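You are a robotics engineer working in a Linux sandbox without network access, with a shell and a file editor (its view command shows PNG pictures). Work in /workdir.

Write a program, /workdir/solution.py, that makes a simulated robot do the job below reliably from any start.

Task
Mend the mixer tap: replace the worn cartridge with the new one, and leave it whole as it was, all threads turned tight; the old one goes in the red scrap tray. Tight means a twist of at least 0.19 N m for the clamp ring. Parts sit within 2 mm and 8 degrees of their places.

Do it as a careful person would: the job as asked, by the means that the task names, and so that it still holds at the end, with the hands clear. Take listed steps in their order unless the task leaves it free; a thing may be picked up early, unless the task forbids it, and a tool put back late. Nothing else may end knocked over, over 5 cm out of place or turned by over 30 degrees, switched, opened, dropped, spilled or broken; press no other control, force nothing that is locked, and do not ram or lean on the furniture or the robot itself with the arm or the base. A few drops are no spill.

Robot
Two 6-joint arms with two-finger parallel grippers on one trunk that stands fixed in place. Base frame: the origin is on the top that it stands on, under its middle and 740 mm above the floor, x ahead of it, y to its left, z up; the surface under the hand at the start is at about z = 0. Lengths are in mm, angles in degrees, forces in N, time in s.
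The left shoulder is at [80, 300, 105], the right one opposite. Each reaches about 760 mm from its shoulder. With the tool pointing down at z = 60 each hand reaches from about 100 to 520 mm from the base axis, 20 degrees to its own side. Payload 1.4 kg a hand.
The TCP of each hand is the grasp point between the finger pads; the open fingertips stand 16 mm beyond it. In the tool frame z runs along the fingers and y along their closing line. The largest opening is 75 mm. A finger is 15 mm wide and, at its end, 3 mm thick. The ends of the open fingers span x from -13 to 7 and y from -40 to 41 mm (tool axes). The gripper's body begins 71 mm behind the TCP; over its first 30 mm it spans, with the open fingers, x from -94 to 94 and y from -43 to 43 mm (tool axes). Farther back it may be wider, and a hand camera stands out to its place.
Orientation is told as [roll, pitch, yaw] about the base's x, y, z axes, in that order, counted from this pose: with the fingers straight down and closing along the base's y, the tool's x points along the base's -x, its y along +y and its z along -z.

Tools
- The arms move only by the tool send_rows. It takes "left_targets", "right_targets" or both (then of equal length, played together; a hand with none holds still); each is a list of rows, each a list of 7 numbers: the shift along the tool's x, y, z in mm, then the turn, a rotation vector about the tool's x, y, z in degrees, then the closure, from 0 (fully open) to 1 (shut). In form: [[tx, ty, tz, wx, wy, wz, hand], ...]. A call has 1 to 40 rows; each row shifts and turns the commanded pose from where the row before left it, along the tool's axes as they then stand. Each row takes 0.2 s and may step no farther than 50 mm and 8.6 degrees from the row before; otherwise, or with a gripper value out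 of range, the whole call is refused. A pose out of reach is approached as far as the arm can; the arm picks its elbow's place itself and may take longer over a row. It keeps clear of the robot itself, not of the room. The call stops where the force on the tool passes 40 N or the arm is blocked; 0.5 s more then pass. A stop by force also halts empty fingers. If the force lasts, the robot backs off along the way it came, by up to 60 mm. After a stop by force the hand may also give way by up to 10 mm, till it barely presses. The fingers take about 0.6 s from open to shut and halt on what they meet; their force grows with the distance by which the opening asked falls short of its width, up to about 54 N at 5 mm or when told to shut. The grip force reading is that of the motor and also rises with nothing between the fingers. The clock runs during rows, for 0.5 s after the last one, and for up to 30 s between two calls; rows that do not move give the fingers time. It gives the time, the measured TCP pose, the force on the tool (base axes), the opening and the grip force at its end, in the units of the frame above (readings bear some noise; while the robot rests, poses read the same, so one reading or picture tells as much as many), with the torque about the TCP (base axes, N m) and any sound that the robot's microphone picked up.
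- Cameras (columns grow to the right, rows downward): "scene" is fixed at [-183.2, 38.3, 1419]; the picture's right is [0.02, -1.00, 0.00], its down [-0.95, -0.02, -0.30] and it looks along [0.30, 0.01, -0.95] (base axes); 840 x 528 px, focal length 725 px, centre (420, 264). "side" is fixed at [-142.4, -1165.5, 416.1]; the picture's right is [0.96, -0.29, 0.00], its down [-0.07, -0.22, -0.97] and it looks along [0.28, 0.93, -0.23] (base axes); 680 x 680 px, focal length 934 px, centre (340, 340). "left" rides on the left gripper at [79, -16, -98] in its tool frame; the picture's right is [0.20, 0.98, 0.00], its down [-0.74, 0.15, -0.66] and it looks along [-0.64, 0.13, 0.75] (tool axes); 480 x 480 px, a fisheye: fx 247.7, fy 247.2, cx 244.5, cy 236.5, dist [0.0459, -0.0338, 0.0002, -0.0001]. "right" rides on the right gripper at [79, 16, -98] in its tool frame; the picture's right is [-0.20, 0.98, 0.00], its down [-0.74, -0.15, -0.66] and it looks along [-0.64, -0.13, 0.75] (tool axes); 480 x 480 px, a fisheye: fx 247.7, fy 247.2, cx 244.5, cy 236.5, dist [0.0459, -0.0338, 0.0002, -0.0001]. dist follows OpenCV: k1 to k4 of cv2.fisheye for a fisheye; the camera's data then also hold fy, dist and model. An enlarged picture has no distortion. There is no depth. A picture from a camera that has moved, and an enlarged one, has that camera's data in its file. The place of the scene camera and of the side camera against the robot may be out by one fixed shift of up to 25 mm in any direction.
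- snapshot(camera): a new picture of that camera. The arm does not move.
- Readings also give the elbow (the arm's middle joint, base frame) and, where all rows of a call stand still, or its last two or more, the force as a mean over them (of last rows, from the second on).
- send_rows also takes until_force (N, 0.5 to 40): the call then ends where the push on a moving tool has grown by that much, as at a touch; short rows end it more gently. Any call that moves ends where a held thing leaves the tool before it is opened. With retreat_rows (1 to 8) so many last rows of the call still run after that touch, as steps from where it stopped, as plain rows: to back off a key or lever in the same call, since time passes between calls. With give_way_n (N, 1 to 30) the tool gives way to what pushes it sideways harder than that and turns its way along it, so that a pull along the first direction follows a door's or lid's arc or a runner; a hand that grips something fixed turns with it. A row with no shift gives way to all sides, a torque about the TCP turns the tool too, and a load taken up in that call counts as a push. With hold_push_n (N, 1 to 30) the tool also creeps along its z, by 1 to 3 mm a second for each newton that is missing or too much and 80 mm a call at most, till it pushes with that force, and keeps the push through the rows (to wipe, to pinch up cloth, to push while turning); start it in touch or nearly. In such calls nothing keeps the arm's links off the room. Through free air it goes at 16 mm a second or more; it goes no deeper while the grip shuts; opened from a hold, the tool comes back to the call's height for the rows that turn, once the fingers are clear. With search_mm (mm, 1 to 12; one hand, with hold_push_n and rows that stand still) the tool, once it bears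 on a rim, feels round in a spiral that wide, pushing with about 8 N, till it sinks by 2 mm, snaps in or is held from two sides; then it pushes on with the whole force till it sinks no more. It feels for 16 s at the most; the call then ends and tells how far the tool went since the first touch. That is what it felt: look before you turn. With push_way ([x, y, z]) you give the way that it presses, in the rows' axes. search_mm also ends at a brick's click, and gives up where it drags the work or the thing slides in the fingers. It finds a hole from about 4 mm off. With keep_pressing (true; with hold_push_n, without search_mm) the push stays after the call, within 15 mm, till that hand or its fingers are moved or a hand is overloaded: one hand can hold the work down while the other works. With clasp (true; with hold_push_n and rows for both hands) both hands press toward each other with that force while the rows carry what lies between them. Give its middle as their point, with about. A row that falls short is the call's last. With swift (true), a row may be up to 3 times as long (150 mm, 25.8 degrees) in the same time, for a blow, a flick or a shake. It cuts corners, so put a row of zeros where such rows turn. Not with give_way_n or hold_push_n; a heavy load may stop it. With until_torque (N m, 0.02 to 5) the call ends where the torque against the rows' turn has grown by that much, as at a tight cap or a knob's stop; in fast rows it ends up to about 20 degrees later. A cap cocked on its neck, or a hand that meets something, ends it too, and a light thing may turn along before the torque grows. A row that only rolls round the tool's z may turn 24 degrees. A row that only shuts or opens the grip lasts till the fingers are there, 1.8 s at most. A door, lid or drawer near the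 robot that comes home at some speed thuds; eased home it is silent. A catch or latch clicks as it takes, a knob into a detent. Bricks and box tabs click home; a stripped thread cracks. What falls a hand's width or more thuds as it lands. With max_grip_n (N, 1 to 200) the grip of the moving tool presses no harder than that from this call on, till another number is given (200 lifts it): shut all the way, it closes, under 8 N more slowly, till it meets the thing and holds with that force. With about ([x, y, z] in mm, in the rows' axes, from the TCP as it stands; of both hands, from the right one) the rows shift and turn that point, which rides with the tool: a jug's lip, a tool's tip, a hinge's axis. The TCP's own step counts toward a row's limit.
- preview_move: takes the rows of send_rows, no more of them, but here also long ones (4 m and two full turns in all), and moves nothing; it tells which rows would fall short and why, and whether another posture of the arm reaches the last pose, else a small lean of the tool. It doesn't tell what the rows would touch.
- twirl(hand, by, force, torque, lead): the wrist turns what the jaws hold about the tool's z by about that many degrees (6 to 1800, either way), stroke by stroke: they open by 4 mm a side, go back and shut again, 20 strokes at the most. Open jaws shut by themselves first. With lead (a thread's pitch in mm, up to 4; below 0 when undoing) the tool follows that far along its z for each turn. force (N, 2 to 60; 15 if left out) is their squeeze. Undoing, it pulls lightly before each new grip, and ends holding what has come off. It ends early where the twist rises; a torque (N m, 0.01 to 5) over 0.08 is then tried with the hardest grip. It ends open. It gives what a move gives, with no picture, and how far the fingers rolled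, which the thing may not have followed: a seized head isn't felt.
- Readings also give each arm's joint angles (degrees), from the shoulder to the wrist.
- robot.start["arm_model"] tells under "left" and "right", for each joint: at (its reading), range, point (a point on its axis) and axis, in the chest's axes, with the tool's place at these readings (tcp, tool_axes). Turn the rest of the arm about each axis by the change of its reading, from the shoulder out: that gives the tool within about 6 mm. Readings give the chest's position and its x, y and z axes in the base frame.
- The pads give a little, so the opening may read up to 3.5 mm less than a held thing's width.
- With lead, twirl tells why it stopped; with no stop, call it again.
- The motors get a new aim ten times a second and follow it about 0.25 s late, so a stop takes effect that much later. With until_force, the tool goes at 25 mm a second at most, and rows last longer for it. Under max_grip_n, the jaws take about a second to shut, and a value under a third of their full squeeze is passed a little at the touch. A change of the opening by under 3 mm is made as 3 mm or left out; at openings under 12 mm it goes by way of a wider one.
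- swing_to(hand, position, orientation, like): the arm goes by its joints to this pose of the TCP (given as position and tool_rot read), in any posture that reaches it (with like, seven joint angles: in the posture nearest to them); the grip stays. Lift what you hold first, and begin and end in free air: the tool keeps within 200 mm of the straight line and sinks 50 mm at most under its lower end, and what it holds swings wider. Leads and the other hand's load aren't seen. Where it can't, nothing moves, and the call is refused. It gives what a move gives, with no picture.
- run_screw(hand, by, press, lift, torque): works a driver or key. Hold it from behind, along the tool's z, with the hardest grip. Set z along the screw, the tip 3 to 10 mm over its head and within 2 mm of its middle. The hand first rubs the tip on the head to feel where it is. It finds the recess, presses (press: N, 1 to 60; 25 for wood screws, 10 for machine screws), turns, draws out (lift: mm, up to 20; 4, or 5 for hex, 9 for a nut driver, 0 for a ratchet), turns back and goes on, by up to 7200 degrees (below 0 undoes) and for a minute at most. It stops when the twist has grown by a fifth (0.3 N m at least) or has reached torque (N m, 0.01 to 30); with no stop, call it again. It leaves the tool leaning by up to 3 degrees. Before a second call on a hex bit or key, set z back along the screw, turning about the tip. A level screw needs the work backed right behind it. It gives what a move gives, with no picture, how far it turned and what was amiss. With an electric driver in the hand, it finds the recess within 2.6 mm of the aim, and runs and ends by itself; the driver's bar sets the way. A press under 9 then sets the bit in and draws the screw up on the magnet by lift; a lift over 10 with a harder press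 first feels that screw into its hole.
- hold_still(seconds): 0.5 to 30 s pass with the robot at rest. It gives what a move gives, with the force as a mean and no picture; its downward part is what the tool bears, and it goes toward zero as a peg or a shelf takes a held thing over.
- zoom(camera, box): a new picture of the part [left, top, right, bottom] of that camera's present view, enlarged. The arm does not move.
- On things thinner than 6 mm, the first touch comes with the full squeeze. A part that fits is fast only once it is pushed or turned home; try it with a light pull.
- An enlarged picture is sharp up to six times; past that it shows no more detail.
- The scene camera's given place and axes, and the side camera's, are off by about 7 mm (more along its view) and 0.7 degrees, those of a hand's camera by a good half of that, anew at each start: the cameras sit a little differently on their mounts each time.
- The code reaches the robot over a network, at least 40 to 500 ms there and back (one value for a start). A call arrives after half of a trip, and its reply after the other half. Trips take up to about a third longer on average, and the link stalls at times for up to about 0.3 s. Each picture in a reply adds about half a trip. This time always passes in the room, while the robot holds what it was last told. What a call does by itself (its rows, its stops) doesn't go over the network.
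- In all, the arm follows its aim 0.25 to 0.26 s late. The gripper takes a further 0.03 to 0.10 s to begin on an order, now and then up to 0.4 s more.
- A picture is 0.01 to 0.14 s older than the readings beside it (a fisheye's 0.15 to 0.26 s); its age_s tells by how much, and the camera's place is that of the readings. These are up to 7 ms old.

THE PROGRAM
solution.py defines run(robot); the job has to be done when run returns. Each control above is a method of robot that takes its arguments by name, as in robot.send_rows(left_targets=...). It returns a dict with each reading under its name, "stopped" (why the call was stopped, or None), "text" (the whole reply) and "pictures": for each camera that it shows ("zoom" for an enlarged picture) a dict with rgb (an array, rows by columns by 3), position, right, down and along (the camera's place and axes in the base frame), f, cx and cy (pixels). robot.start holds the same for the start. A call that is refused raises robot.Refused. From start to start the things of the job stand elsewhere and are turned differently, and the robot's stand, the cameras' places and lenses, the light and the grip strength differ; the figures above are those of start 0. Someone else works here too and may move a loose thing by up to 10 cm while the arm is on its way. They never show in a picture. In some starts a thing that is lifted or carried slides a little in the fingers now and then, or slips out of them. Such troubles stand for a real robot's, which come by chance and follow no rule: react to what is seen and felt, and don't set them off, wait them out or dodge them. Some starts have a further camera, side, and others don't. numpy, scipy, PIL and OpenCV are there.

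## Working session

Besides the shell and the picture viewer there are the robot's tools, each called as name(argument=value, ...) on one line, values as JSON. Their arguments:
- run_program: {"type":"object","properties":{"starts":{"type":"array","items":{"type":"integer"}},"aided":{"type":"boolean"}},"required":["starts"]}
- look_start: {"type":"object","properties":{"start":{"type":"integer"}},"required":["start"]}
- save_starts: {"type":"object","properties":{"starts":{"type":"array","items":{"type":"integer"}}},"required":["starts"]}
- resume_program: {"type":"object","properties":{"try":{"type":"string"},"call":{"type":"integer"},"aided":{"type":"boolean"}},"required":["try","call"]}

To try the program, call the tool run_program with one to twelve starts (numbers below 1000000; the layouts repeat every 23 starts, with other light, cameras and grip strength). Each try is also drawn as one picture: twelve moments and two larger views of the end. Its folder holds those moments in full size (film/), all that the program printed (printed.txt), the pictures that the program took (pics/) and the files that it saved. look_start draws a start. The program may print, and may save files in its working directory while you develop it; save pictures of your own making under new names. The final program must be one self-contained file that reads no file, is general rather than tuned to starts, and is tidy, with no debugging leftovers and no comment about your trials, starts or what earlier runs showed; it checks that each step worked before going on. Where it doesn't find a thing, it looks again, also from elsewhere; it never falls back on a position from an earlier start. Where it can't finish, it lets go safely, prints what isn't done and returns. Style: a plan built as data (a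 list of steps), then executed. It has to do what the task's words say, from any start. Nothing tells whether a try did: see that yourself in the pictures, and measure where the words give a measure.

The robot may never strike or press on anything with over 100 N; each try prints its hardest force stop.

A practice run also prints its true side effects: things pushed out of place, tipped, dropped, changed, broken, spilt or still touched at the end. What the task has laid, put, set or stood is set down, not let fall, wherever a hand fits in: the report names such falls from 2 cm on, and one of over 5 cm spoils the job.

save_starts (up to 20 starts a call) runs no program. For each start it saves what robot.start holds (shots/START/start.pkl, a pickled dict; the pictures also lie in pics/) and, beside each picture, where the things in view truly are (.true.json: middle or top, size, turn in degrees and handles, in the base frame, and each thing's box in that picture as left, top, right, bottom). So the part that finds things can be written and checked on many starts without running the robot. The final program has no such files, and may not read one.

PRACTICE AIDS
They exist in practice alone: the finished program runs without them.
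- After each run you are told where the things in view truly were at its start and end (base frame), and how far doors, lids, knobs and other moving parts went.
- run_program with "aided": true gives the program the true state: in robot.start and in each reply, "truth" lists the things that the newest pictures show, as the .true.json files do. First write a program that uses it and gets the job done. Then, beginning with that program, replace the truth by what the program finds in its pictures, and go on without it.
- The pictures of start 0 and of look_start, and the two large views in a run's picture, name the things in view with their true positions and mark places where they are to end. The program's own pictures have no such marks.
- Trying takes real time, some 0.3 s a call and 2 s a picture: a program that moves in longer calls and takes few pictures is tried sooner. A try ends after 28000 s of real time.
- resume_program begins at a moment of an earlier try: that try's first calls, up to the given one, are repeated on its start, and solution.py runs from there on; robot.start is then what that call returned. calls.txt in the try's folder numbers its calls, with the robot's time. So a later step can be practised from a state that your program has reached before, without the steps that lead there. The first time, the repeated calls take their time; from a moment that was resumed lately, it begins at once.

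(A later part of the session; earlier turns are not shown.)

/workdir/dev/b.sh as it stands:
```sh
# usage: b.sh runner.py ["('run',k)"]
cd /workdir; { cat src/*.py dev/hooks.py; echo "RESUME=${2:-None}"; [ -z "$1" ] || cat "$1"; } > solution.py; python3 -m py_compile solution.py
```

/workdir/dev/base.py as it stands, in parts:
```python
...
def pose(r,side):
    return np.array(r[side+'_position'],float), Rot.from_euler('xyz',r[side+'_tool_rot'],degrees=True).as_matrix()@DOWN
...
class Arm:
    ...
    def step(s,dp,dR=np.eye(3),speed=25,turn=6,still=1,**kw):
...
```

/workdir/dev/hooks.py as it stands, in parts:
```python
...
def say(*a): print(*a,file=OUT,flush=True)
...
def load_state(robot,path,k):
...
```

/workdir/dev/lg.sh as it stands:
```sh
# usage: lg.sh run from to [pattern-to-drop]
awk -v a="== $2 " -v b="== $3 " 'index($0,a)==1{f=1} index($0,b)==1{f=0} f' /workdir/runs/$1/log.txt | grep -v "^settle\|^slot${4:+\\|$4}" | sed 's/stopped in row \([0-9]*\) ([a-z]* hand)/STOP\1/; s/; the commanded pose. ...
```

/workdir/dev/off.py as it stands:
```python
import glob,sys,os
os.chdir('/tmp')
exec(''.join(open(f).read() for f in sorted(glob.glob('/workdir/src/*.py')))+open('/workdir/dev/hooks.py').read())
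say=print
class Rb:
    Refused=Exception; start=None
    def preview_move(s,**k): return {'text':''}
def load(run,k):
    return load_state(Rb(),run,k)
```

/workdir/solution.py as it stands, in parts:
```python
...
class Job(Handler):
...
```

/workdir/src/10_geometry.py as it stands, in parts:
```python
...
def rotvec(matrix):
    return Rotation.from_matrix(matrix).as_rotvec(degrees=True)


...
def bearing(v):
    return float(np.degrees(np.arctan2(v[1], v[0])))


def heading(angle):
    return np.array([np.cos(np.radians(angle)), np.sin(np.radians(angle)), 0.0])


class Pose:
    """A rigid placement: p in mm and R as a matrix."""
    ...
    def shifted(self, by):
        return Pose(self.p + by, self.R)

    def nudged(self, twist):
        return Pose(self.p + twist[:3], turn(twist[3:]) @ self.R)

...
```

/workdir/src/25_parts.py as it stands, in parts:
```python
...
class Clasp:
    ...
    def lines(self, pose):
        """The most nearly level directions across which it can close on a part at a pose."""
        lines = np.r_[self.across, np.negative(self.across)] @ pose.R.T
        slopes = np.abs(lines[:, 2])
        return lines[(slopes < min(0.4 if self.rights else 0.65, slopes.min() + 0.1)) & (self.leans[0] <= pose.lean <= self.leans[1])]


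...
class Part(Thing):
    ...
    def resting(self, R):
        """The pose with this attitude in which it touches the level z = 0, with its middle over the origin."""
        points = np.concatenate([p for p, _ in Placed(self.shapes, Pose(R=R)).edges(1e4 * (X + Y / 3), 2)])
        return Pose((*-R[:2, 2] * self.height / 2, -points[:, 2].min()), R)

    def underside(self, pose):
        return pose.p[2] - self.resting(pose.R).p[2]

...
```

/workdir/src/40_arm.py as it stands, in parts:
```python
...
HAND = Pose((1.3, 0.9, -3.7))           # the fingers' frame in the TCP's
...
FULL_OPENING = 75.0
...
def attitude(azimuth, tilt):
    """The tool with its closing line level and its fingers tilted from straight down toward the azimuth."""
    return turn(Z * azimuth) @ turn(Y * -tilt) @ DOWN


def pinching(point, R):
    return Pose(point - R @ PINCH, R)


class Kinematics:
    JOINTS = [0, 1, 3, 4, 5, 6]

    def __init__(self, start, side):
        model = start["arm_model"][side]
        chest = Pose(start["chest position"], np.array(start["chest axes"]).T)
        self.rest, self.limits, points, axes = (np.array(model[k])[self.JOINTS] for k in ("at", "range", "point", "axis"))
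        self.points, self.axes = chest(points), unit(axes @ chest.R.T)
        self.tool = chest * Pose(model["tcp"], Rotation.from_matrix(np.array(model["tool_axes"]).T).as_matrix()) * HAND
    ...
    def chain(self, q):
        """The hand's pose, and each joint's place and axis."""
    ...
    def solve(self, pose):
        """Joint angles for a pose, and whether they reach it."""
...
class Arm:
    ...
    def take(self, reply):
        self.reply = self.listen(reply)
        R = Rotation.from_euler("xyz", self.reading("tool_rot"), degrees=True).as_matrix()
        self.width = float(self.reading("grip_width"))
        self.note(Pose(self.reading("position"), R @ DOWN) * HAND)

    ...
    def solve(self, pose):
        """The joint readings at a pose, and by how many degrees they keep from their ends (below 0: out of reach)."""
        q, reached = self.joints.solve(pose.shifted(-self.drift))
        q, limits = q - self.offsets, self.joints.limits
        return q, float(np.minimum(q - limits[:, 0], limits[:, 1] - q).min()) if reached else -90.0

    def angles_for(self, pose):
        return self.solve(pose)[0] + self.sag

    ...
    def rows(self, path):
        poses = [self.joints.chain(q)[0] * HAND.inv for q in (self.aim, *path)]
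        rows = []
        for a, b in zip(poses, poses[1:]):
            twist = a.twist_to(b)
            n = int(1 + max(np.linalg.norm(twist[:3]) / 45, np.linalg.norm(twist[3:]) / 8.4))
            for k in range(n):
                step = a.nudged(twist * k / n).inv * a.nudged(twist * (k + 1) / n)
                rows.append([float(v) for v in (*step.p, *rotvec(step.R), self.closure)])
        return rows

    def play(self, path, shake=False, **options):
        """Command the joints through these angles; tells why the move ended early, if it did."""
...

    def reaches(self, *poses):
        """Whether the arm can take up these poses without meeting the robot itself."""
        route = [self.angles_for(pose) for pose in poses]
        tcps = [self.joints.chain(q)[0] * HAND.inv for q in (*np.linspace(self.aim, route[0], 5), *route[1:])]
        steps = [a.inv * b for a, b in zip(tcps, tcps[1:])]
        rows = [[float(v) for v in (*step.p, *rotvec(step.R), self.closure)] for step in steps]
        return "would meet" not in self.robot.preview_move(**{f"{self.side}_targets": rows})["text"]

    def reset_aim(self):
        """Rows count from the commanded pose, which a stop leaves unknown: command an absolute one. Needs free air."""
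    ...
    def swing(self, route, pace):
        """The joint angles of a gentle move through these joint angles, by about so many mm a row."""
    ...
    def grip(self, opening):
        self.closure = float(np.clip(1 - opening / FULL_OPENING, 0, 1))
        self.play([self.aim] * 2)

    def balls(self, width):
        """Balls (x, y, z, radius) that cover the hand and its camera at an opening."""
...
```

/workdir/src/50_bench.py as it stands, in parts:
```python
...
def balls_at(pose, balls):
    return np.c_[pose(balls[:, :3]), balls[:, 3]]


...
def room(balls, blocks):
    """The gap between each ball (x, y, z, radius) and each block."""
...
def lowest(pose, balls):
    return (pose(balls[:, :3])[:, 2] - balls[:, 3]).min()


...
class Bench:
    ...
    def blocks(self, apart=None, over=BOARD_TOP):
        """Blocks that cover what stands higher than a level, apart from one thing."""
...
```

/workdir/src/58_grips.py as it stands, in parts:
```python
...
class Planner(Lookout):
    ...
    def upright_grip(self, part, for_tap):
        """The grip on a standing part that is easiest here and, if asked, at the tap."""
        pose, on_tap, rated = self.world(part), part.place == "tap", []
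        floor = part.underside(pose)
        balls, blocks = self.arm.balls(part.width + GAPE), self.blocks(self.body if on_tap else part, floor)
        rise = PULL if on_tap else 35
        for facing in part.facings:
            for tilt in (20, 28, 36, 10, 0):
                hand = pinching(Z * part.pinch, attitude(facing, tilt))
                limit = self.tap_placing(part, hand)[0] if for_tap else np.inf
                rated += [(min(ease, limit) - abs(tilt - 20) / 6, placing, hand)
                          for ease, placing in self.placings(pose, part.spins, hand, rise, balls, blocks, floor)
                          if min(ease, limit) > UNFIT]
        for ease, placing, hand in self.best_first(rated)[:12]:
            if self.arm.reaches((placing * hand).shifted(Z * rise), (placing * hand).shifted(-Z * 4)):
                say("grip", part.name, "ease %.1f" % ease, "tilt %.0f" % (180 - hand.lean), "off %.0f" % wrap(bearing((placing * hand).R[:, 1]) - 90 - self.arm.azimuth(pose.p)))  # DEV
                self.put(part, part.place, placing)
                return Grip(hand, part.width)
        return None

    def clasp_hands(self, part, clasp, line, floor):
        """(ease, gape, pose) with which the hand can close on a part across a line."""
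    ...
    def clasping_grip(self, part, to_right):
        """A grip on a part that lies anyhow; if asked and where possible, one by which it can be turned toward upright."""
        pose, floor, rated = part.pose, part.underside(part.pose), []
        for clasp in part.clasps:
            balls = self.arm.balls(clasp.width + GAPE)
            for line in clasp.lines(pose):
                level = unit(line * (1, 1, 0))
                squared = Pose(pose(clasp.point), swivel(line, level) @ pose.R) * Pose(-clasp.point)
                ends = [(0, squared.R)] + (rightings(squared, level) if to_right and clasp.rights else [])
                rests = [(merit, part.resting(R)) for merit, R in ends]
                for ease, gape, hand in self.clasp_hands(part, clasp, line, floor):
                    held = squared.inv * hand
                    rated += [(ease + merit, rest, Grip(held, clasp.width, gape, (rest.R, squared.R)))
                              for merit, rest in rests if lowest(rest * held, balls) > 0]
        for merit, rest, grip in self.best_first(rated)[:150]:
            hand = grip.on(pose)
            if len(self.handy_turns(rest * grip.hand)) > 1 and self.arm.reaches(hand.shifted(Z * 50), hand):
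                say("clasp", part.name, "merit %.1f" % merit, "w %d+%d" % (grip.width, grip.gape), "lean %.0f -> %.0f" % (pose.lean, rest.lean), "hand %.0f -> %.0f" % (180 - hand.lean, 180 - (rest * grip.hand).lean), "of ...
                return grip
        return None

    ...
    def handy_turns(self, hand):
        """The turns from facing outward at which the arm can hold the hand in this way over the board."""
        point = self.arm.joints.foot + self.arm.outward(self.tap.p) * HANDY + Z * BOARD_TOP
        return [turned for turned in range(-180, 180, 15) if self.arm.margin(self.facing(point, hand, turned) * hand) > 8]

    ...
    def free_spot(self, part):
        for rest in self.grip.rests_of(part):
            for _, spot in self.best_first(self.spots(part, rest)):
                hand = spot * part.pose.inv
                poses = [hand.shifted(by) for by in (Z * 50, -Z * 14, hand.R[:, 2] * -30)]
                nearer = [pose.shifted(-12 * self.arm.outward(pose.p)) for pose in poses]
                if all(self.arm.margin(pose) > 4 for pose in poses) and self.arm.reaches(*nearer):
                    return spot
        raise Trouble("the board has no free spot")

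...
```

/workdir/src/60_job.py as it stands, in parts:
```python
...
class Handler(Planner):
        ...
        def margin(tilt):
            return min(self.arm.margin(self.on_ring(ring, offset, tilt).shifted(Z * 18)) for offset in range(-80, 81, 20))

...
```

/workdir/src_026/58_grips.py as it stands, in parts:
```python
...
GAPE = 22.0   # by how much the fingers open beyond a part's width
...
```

View /workdir/runs/033_start4/film.png

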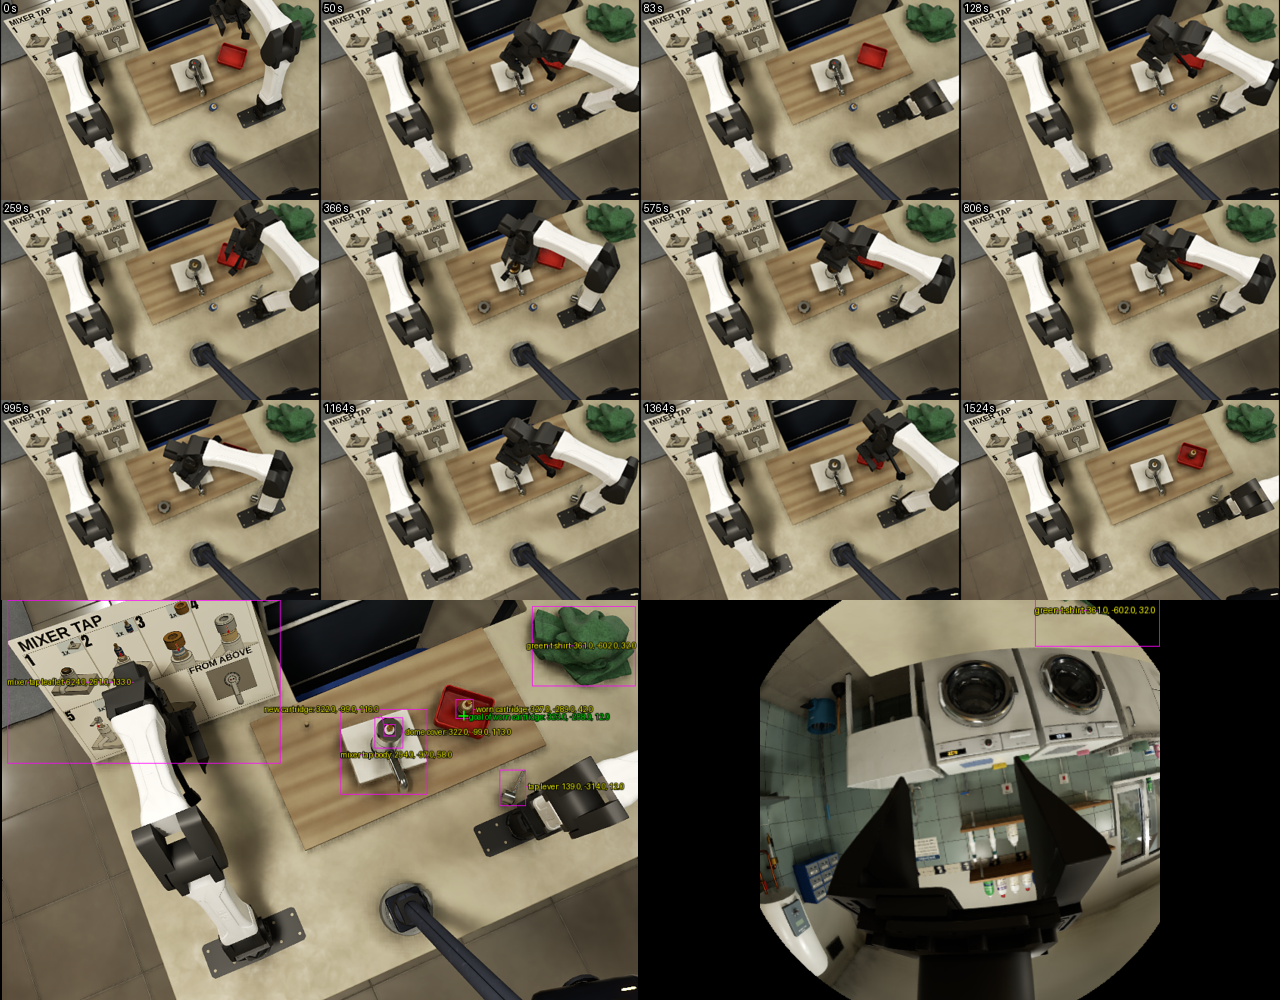

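```bash
cd /workdir && sh dev/lg.sh 033_start4 12 13 'settle\|merit 0\.\|#' | cut -c1-200 | uniq | head -20; grep "located lever" runs/033_start4/log.txt; sed -n '/^== 12/,$p' runs/033_start4/log.txt | grep -c . ; awk '{print $4}' runs/033_start4/calls.txt | tail -70 | uniq -c | tr '\n' ' '; cat > dev/t25.py <<'E'
import sys; sys.path.insert(0,'/workdir/dev')
from off import *
job=load('033_start4','12'); part=job.parts['lever']; arm=job.arm
print(part.place,part.pose.p,part.pose.yaw,part.pose.lean, 'foot',arm.joints.foot, arm.joints.limits.T)
floor=part.underside(part.pose); blocks=job.blocks(part,floor)
for ci,clasp in enumerate(part.clasps):
    for line in clasp.lines(part.pose):
        print('clasp',ci,clasp.width,'at',part.pose(clasp.point),'line',round(bearing(line)))
        for tilt in range(-66,67,12):
            hand=pinching(part.pose(clasp.point),attitude(bearing(line)-90,tilt)); balls=arm.balls(clasp.width+10)
            q,m=arm.solve(hand)
            print('   tilt',tilt,'q',q.round(),'margin %.0f %.0f'%(m,arm.margin(hand.shifted(Z*50))),'room %.0f'%room(balls_at(hand,balls),blocks).min(),'low %.1f'%(lowest(hand,balls)-floor))
E
python3 dev/t25.py
```

```text
== 12 put the lever on call 503 real 1832 cpu 161
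TROUBLE 12_0 the lever is out of reach call 512
trouble [316.3 -103.4 184.1] F [-1.7 -0.9 -1.5] T [0.02, -0.02, -0.01] w 73.1 0.1 
travel [255.6 -258.8 120. ] 13 level 150 spare 0
travel [273.9 -309.1 120. ] 9 level 0 spare 24
travel [359.7 -312. 310. ] 17 level 0 spare 25
travel [86. -598.8 310. ] 19 level 0 spare 131
changes [([121.0, -273.0], 29.8), ([131.0, -309.0], 29.9), ([151.0, -96.0], 28.4), ([297.0, -280.0], 26.5), ([296.0, -138.0], 28.8), ([328.0, -259.0],
travel [243.1 -219.8 120. ] 25 level 0 spare 26
travel [269.4 -255.5 120. ] 12 level 0 spare 26
located lever table [120.5 -295. 14.9] yaw -44 lean 91
TROUBLE 12_1 the lever is out of reach call 539
trouble [268.3 -255.8 118.7] F [-0.6 0.2 -0.8] T [0.02, -0.01, 0.01] w 73.1 0.1 
travel [255.8 -259.7 120. ] 14 level 0 spare 34
located lever table [120.7 -295.2 14.4] yaw -44 lean 89
TROUBLE 12_2 the lever is out of reach call 553
trouble [255.4 -258.6 122.1] F [1.3 0.3 0.6] T [-0.01, 0.02, 0.0] w 73.1 0.2 
travel [255.9 -260.2 120. ] 6 level 0 spare 33
travel [273.9 -309. 120. ] 9 level 0 spare 24
located lever table [120.1 -295.6 15. ] yaw -43 lean 90
located lever table [ 120.4 -294.8   14.6] yaw -43 lean 90
located lever table [ 120.5 -295.    14.9] yaw -44 lean 91
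located lever table [ 120.7 -295.2   14.4] yaw -44 lean 89
located lever table [ 120.1 -295.6   15. ] yaw -43 lean 90
located lever table [ 120.2 -294.7   14. ] yaw -44 lean 89
located lever table [ 120.4 -294.5   14.4] yaw -44 lean 89
located lever table [ 119.4 -295.1   14. ] yaw -44 lean 88
218
      1 send_rows       1 zoom      12 preview_move       4 send_rows       1 zoom       9 preview_move       4 send_rows       1 zoom       9 preview_move       4 send_rows       2 zoom       2 send_rows       1 snapshot       1 send_rows       2 zoom       1 send_rows       2 zoom       1 send_rows       2 zoom       6 preview_move       4 send_rows table [ 129.3 -285.3   14.5] -43.41320526322685 89.58328605551955 foot [  59.9 -299.9    0. ] [[-148.  -88.    2.  -88.    2. -118.]
 [ 173.  118.  175.   88.  178.  118.]]
clasp 3 5 at [ 137.6 -324.2   10.4] line -141
   tilt -66 q [109.  32. 156.  55. 108.  -8.] margin 19 16 room -37 low -55.2
   tilt -54 q [107.  13. 160.  57. 107. -12.] margin 15 11 room -39 low -30.8
   tilt -42 q [103.  -9. 163.  63. 107. -19.] margin 12 5 room -44 low -5.9
   tilt -30 q [ 94. -31. 164.  72. 106. -30.] margin 11 -0 room -45 low 2.4
   tilt -18 q [ 75. -51. 162.  78. 104. -52.] margin 10 -2 room -42 low 2.8
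   tilt -6 q [ 32. -61. 160.  79.  96. -96.] margin 9 -0 room -43 low 3.5
   tilt 6 q [  -7.  -52.  157.   78.   86. -135.] margin -17 -17 room -32 low 3.0
   tilt 18 q [ -24.  -37.  153.   78.   82. -153.] margin -35 -35 room -27 low 1.4
   tilt 30 q [ -32.  -21.  148.   79.   80. -162.] margin -44 -44 room -13 low 0.2
   tilt 42 q [ -36.   -5.  143.   81.   80. -168.] margin -50 -50 room 6 low -0.6
   tilt 54 q [ -39.    9.  138.   85.   80. -172.] margin -54 -54 room 4 low -11.1
   tilt 66 q [ -40.   22.  133.   89.   80. -175.] margin -57 -57 room -2 low -40.5
clasp 3 5 at [ 137.6 -324.2   10.4] line 39
   tilt -66 q [-42.  42. 125.  77.  82.   4.] margin 11 1 room -42 low -55.2
   tilt -54 q [-42.  30. 130.  72.  82.   6.] margin 16 4 room -38 low -30.8
   tilt -42 q [-41.  17. 135.  68.  83.   8.] margin 20 7 room -15 low -5.9
   tilt -30 q [-40.   3. 141.  64.  84.  11.] margin 24 10 room 8 low 2.4
   tilt -18 q [-38. -12. 146.  62.  86.  14.] margin 26 12 room 1 low 2.8
   tilt -6 q [-34. -27. 151.  61.  88.  18.] margin 24 14 room -1 low 3.5
   tilt 6 q [-27. -43. 155.  62.  92.  24.] margin 20 15 room -7 low 3.0
   tilt 18 q [-14. -59. 158.  65. 101.  37.] margin 17 14 room -18 low 1.4
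   tilt 30 q [ 20. -66. 159.  74. 118.  69.] margin 14 6 room -39 low 0.2
   tilt 42 q [ 68. -47. 162.  88. 126. 127.] margin -9 -12 room -44 low -0.6
   tilt 54 q [ 92. -23. 163.  86. 119. 157.] margin -39 -39 room -45 low -11.1
   tilt 66 q [102.   0. 162.  80. 114. 169.] margin -51 -51 room -44 low -40.5
clasp 4 24 at [ 121.1 -294.    14.5] line -133
   tilt -66 q [120.  33. 149.  61. 105.  -6.] margin 26 12 room -37 low -51.1
   tilt -54 q [119.  15. 154.  62. 104. -10.] margin 21 9 room -42 low -26.6
   tilt -42 q [116.  -3. 157.  65. 104. -15.] margin 18 6 room -46 low -1.7
   tilt -30 q [111. -22. 159.  69. 102. -22.] margin 16 2 room -45 low 6.6
   tilt -18 q [101. -41. 159.  75. 100. -34.] margin 13 -0 room -45 low 6.9
   tilt -6 q [ 76. -56. 158.  80.  95. -60.] margin 8 -1 room -45 low 7.6
   tilt 6 q [  30.  -58.  156.   82.   84. -106.] margin 6 -3 room -45 low 7.1
   tilt 18 q [  -3.  -45.  154.   83.   78. -141.] margin -23 -23 room -36 low 5.5
   tilt 30 q [ -18.  -29.  152.   83.   77. -157.] margin -39 -39 room -27 low 4.3
   tilt 42 q [ -24.  -13.  148.   83.   77. -165.] margin -47 -47 room -14 low 3.5
   tilt 54 q [ -28.    3.  144.   85.   78. -170.] margin -52 -52 room -16 low -7.0
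   tilt 66 q [ -30.   17.  139.   87.   78. -174.] margin -56 -56 room -39 low -36.4
clasp 4 24 at [ 121.1 -294.    14.5] line 47
   tilt -66 q [-33.  38. 132.  73.  80.   5.] margin 15 4 room -46 low -51.1
   tilt -54 q [-32.  25. 137.  70.  81.   7.] margin 18 6 room -36 low -26.6
   tilt -42 q [-31.  11. 142.  67.  82.  10.] margin 21 7 room -11 low -1.7
   tilt -30 q [-29.  -4. 146.  65.  83.  13.] margin 23 8 room -6 low 6.6
   tilt -18 q [-26. -19. 150.  65.  85.  17.] margin 23 9 room -6 low 6.9
   tilt -6 q [-21. -36. 153.  66.  88.  23.] margin 22 9 room -18 low 7.6
   tilt 6 q [ -9. -52. 156.  70.  93.  35.] margin 18 8 room -32 low 7.1
   tilt 18 q [ 18. -63. 157.  75. 106.  61.] margin 13 4 room -42 low 5.5
   tilt 30 q [ 67. -54. 158.  87. 118. 114.] margin 1 -9 room -45 low 4.3
   tilt 42 q [ 98. -35. 159.  89. 115. 150.] margin -32 -32 room -45 low 3.5
   tilt 54 q [110. -15. 158.  86. 111. 164.] margin -46 -46 room -45 low -7.0
   tilt 66 q [116.   5. 156.  82. 109. 172.] margin -54 -54 room -45 low -36.4
```

```bash
cd /workdir && cat > dev/e_near.py <<'E'

def run(robot):
    job=load_state(robot,'033_start4','12'); arm=job.arm; part=job.parts['lever']
    arm.take(robot.start); arm.aim=arm.angles; arm.aim_known=False; arm.closure=0.5; arm.reset_aim()
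    arm.play(arm.swing([arm.angles_for(Pose(arm.joints.foot+heading(-15)*220+Z*130,attitude(-15,-10)))],22))
    def text(*poses):
        route=[arm.angles_for(p) for p in poses]
        tcps=[arm.joints.chain(q)[0]*HAND.inv for q in (*np.linspace(arm.aim,route[0],5),*route[1:])]
        rows=[[float(v) for v in (*s.p,*rotvec(s.R),arm.closure)] for s in (a.inv*b for a,b in zip(tcps,tcps[1:]))]
        return robot.preview_move(right_targets=rows)['text']
    clasp=part.clasps[3]
    for tilt in (-42,-36,-30,-24,-18):
        hand=pinching(part.pose(clasp.point),attitude(39-90,tilt))
        for tag,ps in (('low',[hand]),('up50',[hand.shifted(Z*50)]),('back',[hand.shifted(-hand.R[:,2]*50)])):
            say(tilt,tag,text(*ps)[:330].replace('\n',' | '))
    for turned in (0,45,90,-45,-90):
      for tilt in (-42,-28,-14,0,14,28):
        row=''
        for r in range(50,231,15):
            hand=pinching(arm.joints.foot+heading(-10)*r+Z*12,attitude(-10+turned,tilt))
            if arm.margin(hand)<0: row+=' '; continue
            t=text(hand); row+='#' if 'would meet' in t else '.' if 'every row' in t else '?'
        say('turned %3d tilt %3d r50..230/15 |%s|'%(turned,tilt,row))
E
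sh dev/b.sh dev/e_near.py
```

```text
(no output)
```

run_program(starts=[4])

```text
start 4: the program ran to its end; ended at 171 s after 396 calls; force stops 0; side effects: none; picture: runs/034_start4/film.png
truly, at the start (base frame, mm): mixer tap body middle [293.0, -97.0, 58.0], turned -95.0 degrees; new cartridge middle [155.0, -119.0, 30.0], turned -138.0 degrees; dome cover middle [320.0, -100.0, 113.0], turned -95.0 degrees; tap lever middle [293.0, -97.0, 146.0], turned -95.0 degrees; scrap top [322.0, -288.0, 12.0], turned 48.0 degrees; red scrap tray middle [322.0, -288.0, 22.0], turned 48.0 degrees; mixer tap board middle [338.0, -143.0, 12.0], turned -90.0 degrees; mixer tap leaflet middle [624.0, 261.0, 133.0], turned -92.0 degrees; green t-shirt middle [361.0, -602.0, 32.0], its own corners (two of the hem, then the upper outer ends) [[365.0, -681.0, 1.0], [357.0, -609.0, 1.0], [459.0, -553.0, 1.0], [284.0, -657.0, 1.0]], the middle of its top edge [383.0, -518.0, 5.0], 20% lying open; water purifier board middle [310.0, -30.0, -168.0], turned -90.0 degrees; cotton buds box middle [205.0, 228.0, -276.0], turned 90.0 degrees
truly, at the end (base frame, mm): mixer tap body middle [293.0, -97.0, 58.0], turned -95.0 degrees; new cartridge middle [155.0, -119.0, 30.0], turned -138.0 degrees; dome cover middle [320.0, -100.0, 113.0], turned -95.0 degrees; tap lever middle [293.0, -97.0, 146.0], turned -95.0 degrees; scrap top [322.0, -288.0, 12.0], turned 48.0 degrees; red scrap tray middle [322.0, -288.0, 22.0], turned 48.0 degrees; mixer tap leaflet middle [624.0, 261.0, 133.0], turned -92.0 degrees; mixer tap board middle [338.0, -143.0, 12.0], turned -90.0 degrees; green t-shirt middle [361.0, -602.0, 32.0], its own corners (two of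 the hem, then the upper outer ends) [[365.0, -681.0, 1.0], [357.0, -609.0, 1.0], [459.0, -553.0, 1.0], [284.0, -657.0, 1.0]], the middle of its top edge [383.0, -518.0, 5.0], 20% lying open; cotton buds box middle [205.0, 228.0, -276.0], turned 90.0 degrees; water purifier board middle [310.0, -30.0, -168.0], turned -90.0 degrees
```

```bash
cd /workdir && cut -c1-330 runs/034_start4/log.txt
```

```text
-42 low every row is in reach
-42 up50 every row is in reach
-42 back every row is in reach
-36 low every row is in reach
-36 up50 every row is in reach
-36 back every row is in reach
-30 low every row is in reach
-30 up50 every row is in reach
-30 back every row is in reach
-24 low every row is in reach
-24 up50 every row is in reach
-24 back every row is in reach
-18 low every row is in reach
-18 up50 every row is in reach
-18 back every row is in reach
turned   0 tilt -42 r50..230/15 |###..........|
turned   0 tilt -28 r50..230/15 |####.........|
turned   0 tilt -14 r50..230/15 |######.......|
turned   0 tilt   0 r50..230/15 |########.....|
turned   0 tilt  14 r50..230/15 |##########...|
turned   0 tilt  28 r50..230/15 | ##########..|
turned  45 tilt -42 r50..230/15 |####.........|
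turned  45 tilt -28 r50..230/15 |#####........|
turned  45 tilt -14 r50..230/15 |######.......|
turned  45 tilt   0 r50..230/15 |######.......|
turned  45 tilt  14 r50..230/15 |######.......|
turned  45 tilt  28 r50..230/15 | ####........|
turned  90 tilt -42 r50..230/15 |####.........|
turned  90 tilt -28 r50..230/15 |####.........|
turned  90 tilt -14 r50..230/15 |####.........|
turned  90 tilt   0 r50..230/15 |####.........|
turned  90 tilt  14 r50..230/15 |#####........|
turned  90 tilt  28 r50..230/15 |    #........|
turned -45 tilt -42 r50..230/15 |#............|
turned -45 tilt -28 r50..230/15 |#............|
turned -45 tilt -14 r50..230/15 |##...........|
turned -45 tilt   0 r50..230/15 |####.........|
turned -45 tilt  14 r50..230/15 |#####........|
turned -45 tilt  28 r50..230/15 | #####.......|
turned -90 tilt -42 r50..230/15 |####.........|
turned -90 tilt -28 r50..230/15 |####.........|
turned -90 tilt -14 r50..230/15 |####.........|
turned -90 tilt   0 r50..230/15 |#####........|
turned -90 tilt  14 r50..230/15 |#####........|
turned -90 tilt  28 r50..230/15 |    #........|
```

```bash
cd /workdir && cat > dev/t25.py <<'E'
import sys; sys.path.insert(0,'/workdir/dev')
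from off import *
job=load('033_start4','12'); part=job.parts['lever']; arm=job.arm
def reaches(*poses):
    h=poses[-1]; print('  preview: p',h.p,'lean %.0f'%(180-h.lean),'q',arm.solve(h)[0].round(), 'from',arm.aim.round()); return False
arm.reaches=reaches
floor=part.underside(part.pose)
for ci,clasp in enumerate(part.clasps):
    for line in clasp.lines(part.pose):
        for ease,gape,hand in job.clasp_hands(part,clasp,line,floor): print(ci,round(bearing(line)),'ease %.1f'%ease,gape,'lean %.0f'%(180-hand.lean),arm.solve(hand)[0].round(), job.handy_turns(part.resting(part.pose.R)*part.pose.inv*hand))
print(job.clasping_grip(part,True))
E
python3 dev/t25.py
```

```text
3 39 ease 8.6 22.0 lean 30 [-40.   3. 141.  64.  84.  11.] [-135, -120, -105, -90, -75, -60, 60, 75, 90, 105, 120, 135]
3 39 ease 8.9 22.0 lean 24 [-39.  -4. 143.  63.  85.  12.] [-120, -105, -90, -75, -60, -45, 45, 60, 75, 90, 105, 120, 135]
3 39 ease 3.8 22.0 lean 18 [-38. -12. 146.  62.  86.  14.] [-120, -105, -90, -75, -60, -45, -30, -15, 0, 15, 30, 45, 60, 75, 90, 105, 120, 135]
  preview: p [ 137.8 -324.6   21.2] lean 24 q [-39.  -4. 143.  63.  85.  12.] from [38.  2. 89. 66. 89. -1.]
  preview: p [ 138.5 -325.4   21.1] lean 30 q [-40.   3. 141.  64.  84.  11.] from [38.  2. 89. 66. 89. -1.]
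  preview: p [ 137.8 -324.6   21.2] lean 24 q [-39.  -4. 143.  63.  85.  12.] from [38.  2. 89. 66. 89. -1.]
  preview: p [ 138.5 -325.4   21.1] lean 30 q [-40.   3. 141.  64.  84.  11.] from [38.  2. 89. 66. 89. -1.]
  preview: p [ 137.1 -323.7   21.2] lean 18 q [-38. -12. 146.  62.  86.  14.] from [38.  2. 89. 66. 89. -1.]
  preview: p [ 137.1 -323.7   21.2] lean 18 q [-38. -12. 146.  62.  86.  14.] from [38.  2. 89. 66. 89. -1.]
  preview: p [ 137.8 -324.6   21.2] lean 24 q [-39.  -4. 143.  63.  85.  12.] from [38.  2. 89. 66. 89. -1.]
  preview: p [ 138.5 -325.4   21.1] lean 30 q [-40.   3. 141.  64.  84.  11.] from [38.  2. 89. 66. 89. -1.]
  preview: p [ 137.1 -323.7   21.2] lean 18 q [-38. -12. 146.  62.  86.  14.] from [38.  2. 89. 66. 89. -1.]
None
```

```bash
cd /workdir && python3 - <<'E'
p='src/40_arm.py'; s=open(p).read()
s=s.replace('''    def reaches(self, *poses):
        """Whether the arm can take up these poses without meeting the robot itself."""''','''    def reaches(self, poses, opening):
        """Whether the arm can take up these poses, with the fingers so far open, without meeting the robot itself."""''')
s=s.replace('''        rows = [[float(v) for v in (*step.p, *rotvec(step.R), self.closure)] for step in steps]
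''','''        rows = [row(step, closure_for(opening)) for step in steps]
''')
s=s.replace('''                step = a.nudged(twist * k / n).inv * a.nudged(twist * (k + 1) / n)
                rows.append([float(v) for v in (*step.p, *rotvec(step.R), self.closure)])
''','''                rows.append(row(a.nudged(twist * k / n).inv * a.nudged(twist * (k + 1) / n), self.closure))
''')
s=s.replace('''        self.closure = float(np.clip(1 - opening / FULL_OPENING, 0, 1))
''','''        self.closure = closure_for(opening)
''')
s=s.replace('''class Kinematics:''','''def closure_for(opening):
    return float(np.clip(1 - opening / FULL_OPENING, 0, 1))


def row(step, closure):
    return [float(v) for v in (*step.p, *rotvec(step.R), closure)]


class Kinematics:''')
open(p,'w').write(s)
p='src/58_grips.py'; s=open(p).read()
s=s.replace('''            if self.arm.reaches((placing * hand).shifted(Z * rise), (placing * hand).shifted(-Z * 4)):''','''            if self.arm.reaches([(placing * hand).shifted(Z * z) for z in (rise, -4)], part.width + GAPE):''')
s=s.replace("self.arm.reaches(hand.shifted(Z * 50), hand)","self.arm.reaches([hand.shifted(Z * 50), hand], grip.opening)")
s=s.replace("self.arm.reaches(*nearer)","self.arm.reaches(nearer, self.grip.opening)")
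open(p,'w').write(s)
E
grep -n "reaches(" src/*.py | cut -c1-170; sh dev/b.sh "" "('033_start4',12)"
```

```text
src/40_arm.py:176:    def reaches(self, poses, opening):
src/58_grips.py:55:            if self.arm.reaches([(placing * hand).shifted(Z * z) for z in (rise, -4)], part.width + GAPE):
src/58_grips.py:88:            if len(self.handy_turns(rest * grip.hand)) > 1 and self.arm.reaches([hand.shifted(Z * 50), hand], grip.opening):
src/58_grips.py:134:                if all(self.arm.margin(pose) > 4 for pose in poses) and self.arm.reaches(nearer, self.grip.opening):
```

resume_program(try="033_start4", call=503, aided=true)

```text
start 4: the program crashed; ended at 1164 s after 0 calls; force stops 0; side effects: none; picture: runs/035_start4/film.png
truly, at the start (base frame, mm): mixer tap body middle [293.0, -97.0, 58.0], turned -95.0 degrees; new cartridge middle [155.0, -119.0, 30.0], turned -138.0 degrees; dome cover middle [320.0, -100.0, 113.0], turned -95.0 degrees; tap lever middle [293.0, -97.0, 146.0], turned -95.0 degrees; scrap top [322.0, -288.0, 12.0], turned 48.0 degrees; red scrap tray middle [322.0, -288.0, 22.0], turned 48.0 degrees; mixer tap board middle [338.0, -143.0, 12.0], turned -90.0 degrees; mixer tap leaflet middle [624.0, 261.0, 133.0], turned -92.0 degrees; green t-shirt middle [361.0, -602.0, 32.0], its own corners (two of the hem, then the upper outer ends) [[365.0, -681.0, 1.0], [357.0, -609.0, 1.0], [459.0, -553.0, 1.0], [284.0, -657.0, 1.0]], the middle of its top edge [383.0, -518.0, 5.0], 20% lying open; water purifier board middle [310.0, -30.0, -168.0], turned -90.0 degrees; cotton buds box middle [205.0, 228.0, -276.0], turned 90.0 degrees
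truly, at the end (base frame, mm): mixer tap body middle [294.0, -97.0, 58.0], turned -95.0 degrees; new cartridge middle [322.0, -99.0, 116.0], turned -95.0 degrees; dome cover middle [322.0, -99.0, 113.0], turned -96.0 degrees; tap lever middle [139.0, -314.0, 12.0], turned -44.0 degrees; worn cartridge middle [327.0, -289.0, 42.0], turned -87.0 degrees; scrap top [323.0, -288.0, 12.0], turned 48.0 degrees; mixer tap board middle [339.0, -143.0, 12.0], turned -90.0 degrees; mixer tap leaflet middle [624.0, 261.0, 133.0], turned -92.0 degrees; red scrap tray middle [323.0, -288.0, 22.0], turned 48.0 degrees; water purifier board middle [310.0, -30.0, -168.0], turned -90.0 degrees; cotton buds box middle [205.0, 228.0, -276.0], turned 90.0 degrees
Traceback (most recent call last):
  File "solution.py", line 1923, in run
    job = Job(robot)
  File "solution.py", line 966, in __init__
    self.arms = {side: Arm(robot, side) for side in ("left", "right")}
                       ~~~^^^^^^^^^^^^^
  File "solution.py", line 679, in __init__
    self.lens = robot.start["pictures"][side]
                ~~~~~~~~~~~~~~~~~~~~~~~^^^^^^
KeyError: 'left'
```

```bash
cd /workdir && cat > dev/b.sh <<'E'
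# usage: b.sh runner.py ["('run',k)"]
cd /workdir; { cat src/*.py | grep -v '^    job = Job(robot)$'; cat dev/hooks.py; echo "RESUME=${2:-None}"; [ -z "$1" ] || cat "$1"; } > solution.py; python3 -m py_compile solution.py
E
sh dev/b.sh "" "('033_start4',12)"
```

```text
(no output)
```

resume_program(try="033_start4", call=503, aided=true)

```text
start 4: the program ran to its end; ended at 1749 s after 120 calls; force stops 0; side effects: none; picture: runs/036_start4/film.png
truly, at the start (base frame, mm): mixer tap body middle [293.0, -97.0, 58.0], turned -95.0 degrees; new cartridge middle [155.0, -119.0, 30.0], turned -138.0 degrees; dome cover middle [320.0, -100.0, 113.0], turned -95.0 degrees; tap lever middle [293.0, -97.0, 146.0], turned -95.0 degrees; scrap top [322.0, -288.0, 12.0], turned 48.0 degrees; red scrap tray middle [322.0, -288.0, 22.0], turned 48.0 degrees; mixer tap board middle [338.0, -143.0, 12.0], turned -90.0 degrees; mixer tap leaflet middle [624.0, 261.0, 133.0], turned -92.0 degrees; green t-shirt middle [361.0, -602.0, 32.0], its own corners (two of the hem, then the upper outer ends) [[365.0, -681.0, 1.0], [357.0, -609.0, 1.0], [459.0, -553.0, 1.0], [284.0, -657.0, 1.0]], the middle of its top edge [383.0, -518.0, 5.0], 20% lying open; water purifier board middle [310.0, -30.0, -168.0], turned -90.0 degrees; cotton buds box middle [205.0, 228.0, -276.0], turned 90.0 degrees
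truly, at the end (base frame, mm): mixer tap body middle [294.0, -97.0, 58.0], turned -95.0 degrees; new cartridge middle [322.0, -99.0, 116.0], turned -95.0 degrees; dome cover middle [322.0, -99.0, 113.0], turned -96.0 degrees; tap lever middle [385.0, 265.0, 12.0], turned -163.0 degrees; worn cartridge middle [328.0, -288.0, 42.0], turned -88.0 degrees; scrap top [325.0, -286.0, 12.0], turned 48.0 degrees; mixer tap leaflet middle [624.0, 261.0, 133.0], turned -92.0 degrees; green t-shirt middle [361.0, -602.0, 32.0], its own corners (two of the hem, then the upper outer ends) [[365.0, -681.0, 1.0], [357.0, -609.0, 1.0], [459.0, -553.0, 1.0], [284.0, -657.0, 1.0]], the middle of its top edge [383.0, -518.0, 5.0], 20% lying open; cotton buds box middle [205.0, 228.0, -276.0], turned 90.0 degrees; water purifier board middle [310.0, -30.0, -168.0], turned -90.0 degrees
TROUBLE 12_0 the lever is out of reach
TROUBLE 12_1 something holds the hand back
Could not put the lever on: the lever is out of reach.
Not done: put the lever on; move the hand clear.
```

```bash
cd /workdir && grep -v "hunt lever merit" runs/036_start4/log.txt | cut -c1-230 | uniq | head -90
```

```text
resumed ('033_start4', 12)
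== 12 put the lever on call 503 real 1 cpu 1
TROUBLE 12_0 the lever is out of reach call 512
trouble | t 1163.7 [ 316.3 -103.4  184.1] F [-1.7 -0.9 -1.5] T [0.02, -0.02, -0.01] w 73.1 0.1 
travel [ 255.6 -258.8  120. ] 13 level 150 spare 0
      TRUE 517 mixer tap body [294. -97.  58. -95.   0.]
      TRUE 517 new cartridge [322. -99. 116. -95.   0.]
      TRUE 517 dome cover [322. -99. 113. -96.   0.]
      TRUE 517 tap lever [ 139. -314.   12.  -44.   90.]
      TRUE 517 worn cartridge [ 327. -289.   42.  -87.    0.]
      TRUE 517 red scrap tray [ 323. -288.   22.   48.    0.]
travel [ 273.8 -310.3  120. ] 9 level 0 spare 24
located lever table [ 120.6 -295.6   15.5] yaw -43 lean 90
clasp lever merit 34.0 w 5+22 lean 90 -> 18 hand 36 -> 71 of 12
travel [ 140.  -327.1   64.9] 22 level 0 spare 1
  #33 lever on table 0.86 n 279 moved [-1.9  2.   0.4 -0.3  1.7 -0.9]
  #34 lever on table 0.85 n 288 moved [0.9 0.2 0.5 3.5 1.3 0.5]
settle [ 1.2 -0.1 -8.7 -0.2 -0.8 -0.2] [-0.1  0.4  0.3 -1.5 -0.3 -0.2]
settle [ 1.1 -0.2 -8.6 -0.9 -0.5 -0.1] [ 0.1  1.   0.9 -1.5 -0.2  0.2]
settle [ 0.7 -0.8 -8.5 -1.1 -0.7  0.3] [ 0.3  1.3  1.5 -1.5 -0.   0.4]
TROUBLE 12_1 something holds the hand back call 538
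trouble | t 1253.6 [ 138.5 -324.7   32. ] F [-1.1 -2.2 16. ] T [-1.17, -1.2, -0.3] w 26.3 0.1 
clasp lever merit 38.9 w 5+22 lean 90 -> 18 hand 30 -> 71 of 12
travel [ 138.1 -324.    66. ] 6 level 270 spare -2
  #35 lever on table 0.88 n 336 moved [-0.5  0.2 -0.1  1.2  1.3 -0.4]
  #36 lever on table 0.88 n 301 moved [ 0.3 -0.3  0.1  1.2  1.  -0.2]
settle [ 2.2 -0.8 -0.2 -0.1 -0.4  0.2] [-0.2 -0.3 -0.2  0.5 -0.  -0.3]
settle [ 0.2  0.6  0.   0.1  0.2 -0.1] [-0.1 -0.2 -0.2  0.5 -0.1 -0.1]
gripped | t 1280.8 [ 137.6 -325.    21.9] F [ 0.3  1.7 -1. ] T [-0.03, 0.0, 0.0] w 5.3 54.0 
lifted | t 1283.6 [ 138.  -325.3   45.1] F [ 0.6 -0.7 -2.8] T [-0.02, -0.06, -0.05] w 5.3 53.9 
      TRUE 554 tap lever [ 139. -315.   35.  -58.   91.]
  #37 lever in hand 0.89 n 197 moved [ 0.   0.1 -2.   2.9  2.5 -0.1]
travel [267.5  61.6  57.3] 78 level 270 spare -30
      call 557 send_rows stopped in row 29 (right hand): the held thing left the tool; the commanded pose is now the measured one ['heard: thud']
TROUBLE 12_2 stopped in row 29 (right hand): the held thing left the tool; the commanded pose is now the measured one call 557
trouble | t 1301.1 [269.  63. 174.] F [-0.1  0.8  1.3] T [-0.02, 0.04, -0.01] w 0.0 41.4 stopped in row 29 (right hand): the held thing left the tool; the commanded pose is now the measured one heard: thud
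travel [270.4   8.4 120. ] 36 level 0 spare 23
      TRUE 564 tap lever [ 385.  265.   12. -163.   90.]
travel [230.  -52.8 310. ] 16 level 0 spare 24
travel [  86.  -598.8  310. ] 27 level 0 spare 82
changes [([296.0, -138.0], 28.8), ([153.0, -97.0], 28.0), ([339.0, 246.0], 26.8), ([390.0, 274.0], 29.4), ([297.0, -280.0], 26.7), ([330.0, -260.0], 24.9), ([286.0, 16.0], 8.1), ([155.0, -134.0], 16.2)]
travel [ 266.8 -157.6  210. ] 26 level 0 spare 45
travel [227.1 -95.8 120. ] 15 level 0 spare 5
      TRUE 573 clamp ring [322. -99. 111. -72.   0.]
located lever table [277.  -94.2  43. ] yaw -4 lean 90
TROUBLE 12_3 the lever is out of reach call 574
trouble | t 1397.2 [225.6 -96.4 120. ] F [-0.3 -0.2 -0.4] T [0.0, 0.0, 0.04] w 74.5 0.1 
travel [ 249.9 -130.4  210. ] 10 level 0 spare 44
travel [ 282.3 -140.1  210. ] 9 level 0 spare 36
travel [ 303.9 -125.4  310. ] 16 level 0 spare 38
travel [  86.  -598.8  310. ] 25 level 0 spare 131
changes [([297.0, -139.0], 28.9), ([153.0, -97.0], 28.0), ([297.0, -280.0], 26.5), ([333.0, -260.0], 24.8), ([157.0, -133.0], 16.4), ([390.0, 274.0], 29.4), ([339.0, 246.0], 27.0), ([288.0, 16.0], 8.5)]
travel [ 268.2 -158.2  210. ] 26 level 0 spare 43
travel [ 266.4 -147.6  210. ] 11 level 0 spare 38
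travel [ 143.1 -118.   120. ] 17 level 0 spare 19
travel [ 262.5 -282.7  120. ] 11 level 0 spare 9
travel [ 271.9 -330.2  120. ] 9 level 0 spare 36
travel [ 298.8 -265.3  120. ] 12 level 0 spare 10
travel [ 161.  -127.3  120. ] 12 level 0 spare 1
travel [266.7  59.9 120. ] 17 level 0 spare 9
located lever table [355.6 258.4  17.4] yaw 18 lean 89
TROUBLE 12_4 the lever is out of reach call 609
trouble | t 1691.4 [268.1  58.3 121.1] F [-0.1 -0.3 -0.3] T [0.01, 0.01, 0.0] w 74.5 0.0 
travel [259.6  63.9 120. ] 5 level 0 spare 33
located lever table [356.  258.7  17.2] yaw 18 lean 89
TROUBLE 12_5 the lever is out of reach call 614
trouble | t 1707.4 [260.8  63.7 121.5] F [-1.  -1.8 -0.6] T [0.01, 0.01, 0.0] w 74.5 0.0 
travel [259.7  63.8 120. ] 5 level 0 spare 33
located lever table [356.5 258.3  17.6] yaw 17 lean 89
TROUBLE 12_6 the lever is out of reach call 619
trouble | t 1723.5 [260.4  64.6 119.6] F [-0.2 -0.7 -0.4] T [0.01, -0.04, -0.04] w 74.5 0.1 
travel [204.4 -37.  310. ] 19 level 0 spare 48
travel [  86.  -598.8  310. ] 28 level 0 spare 78
```

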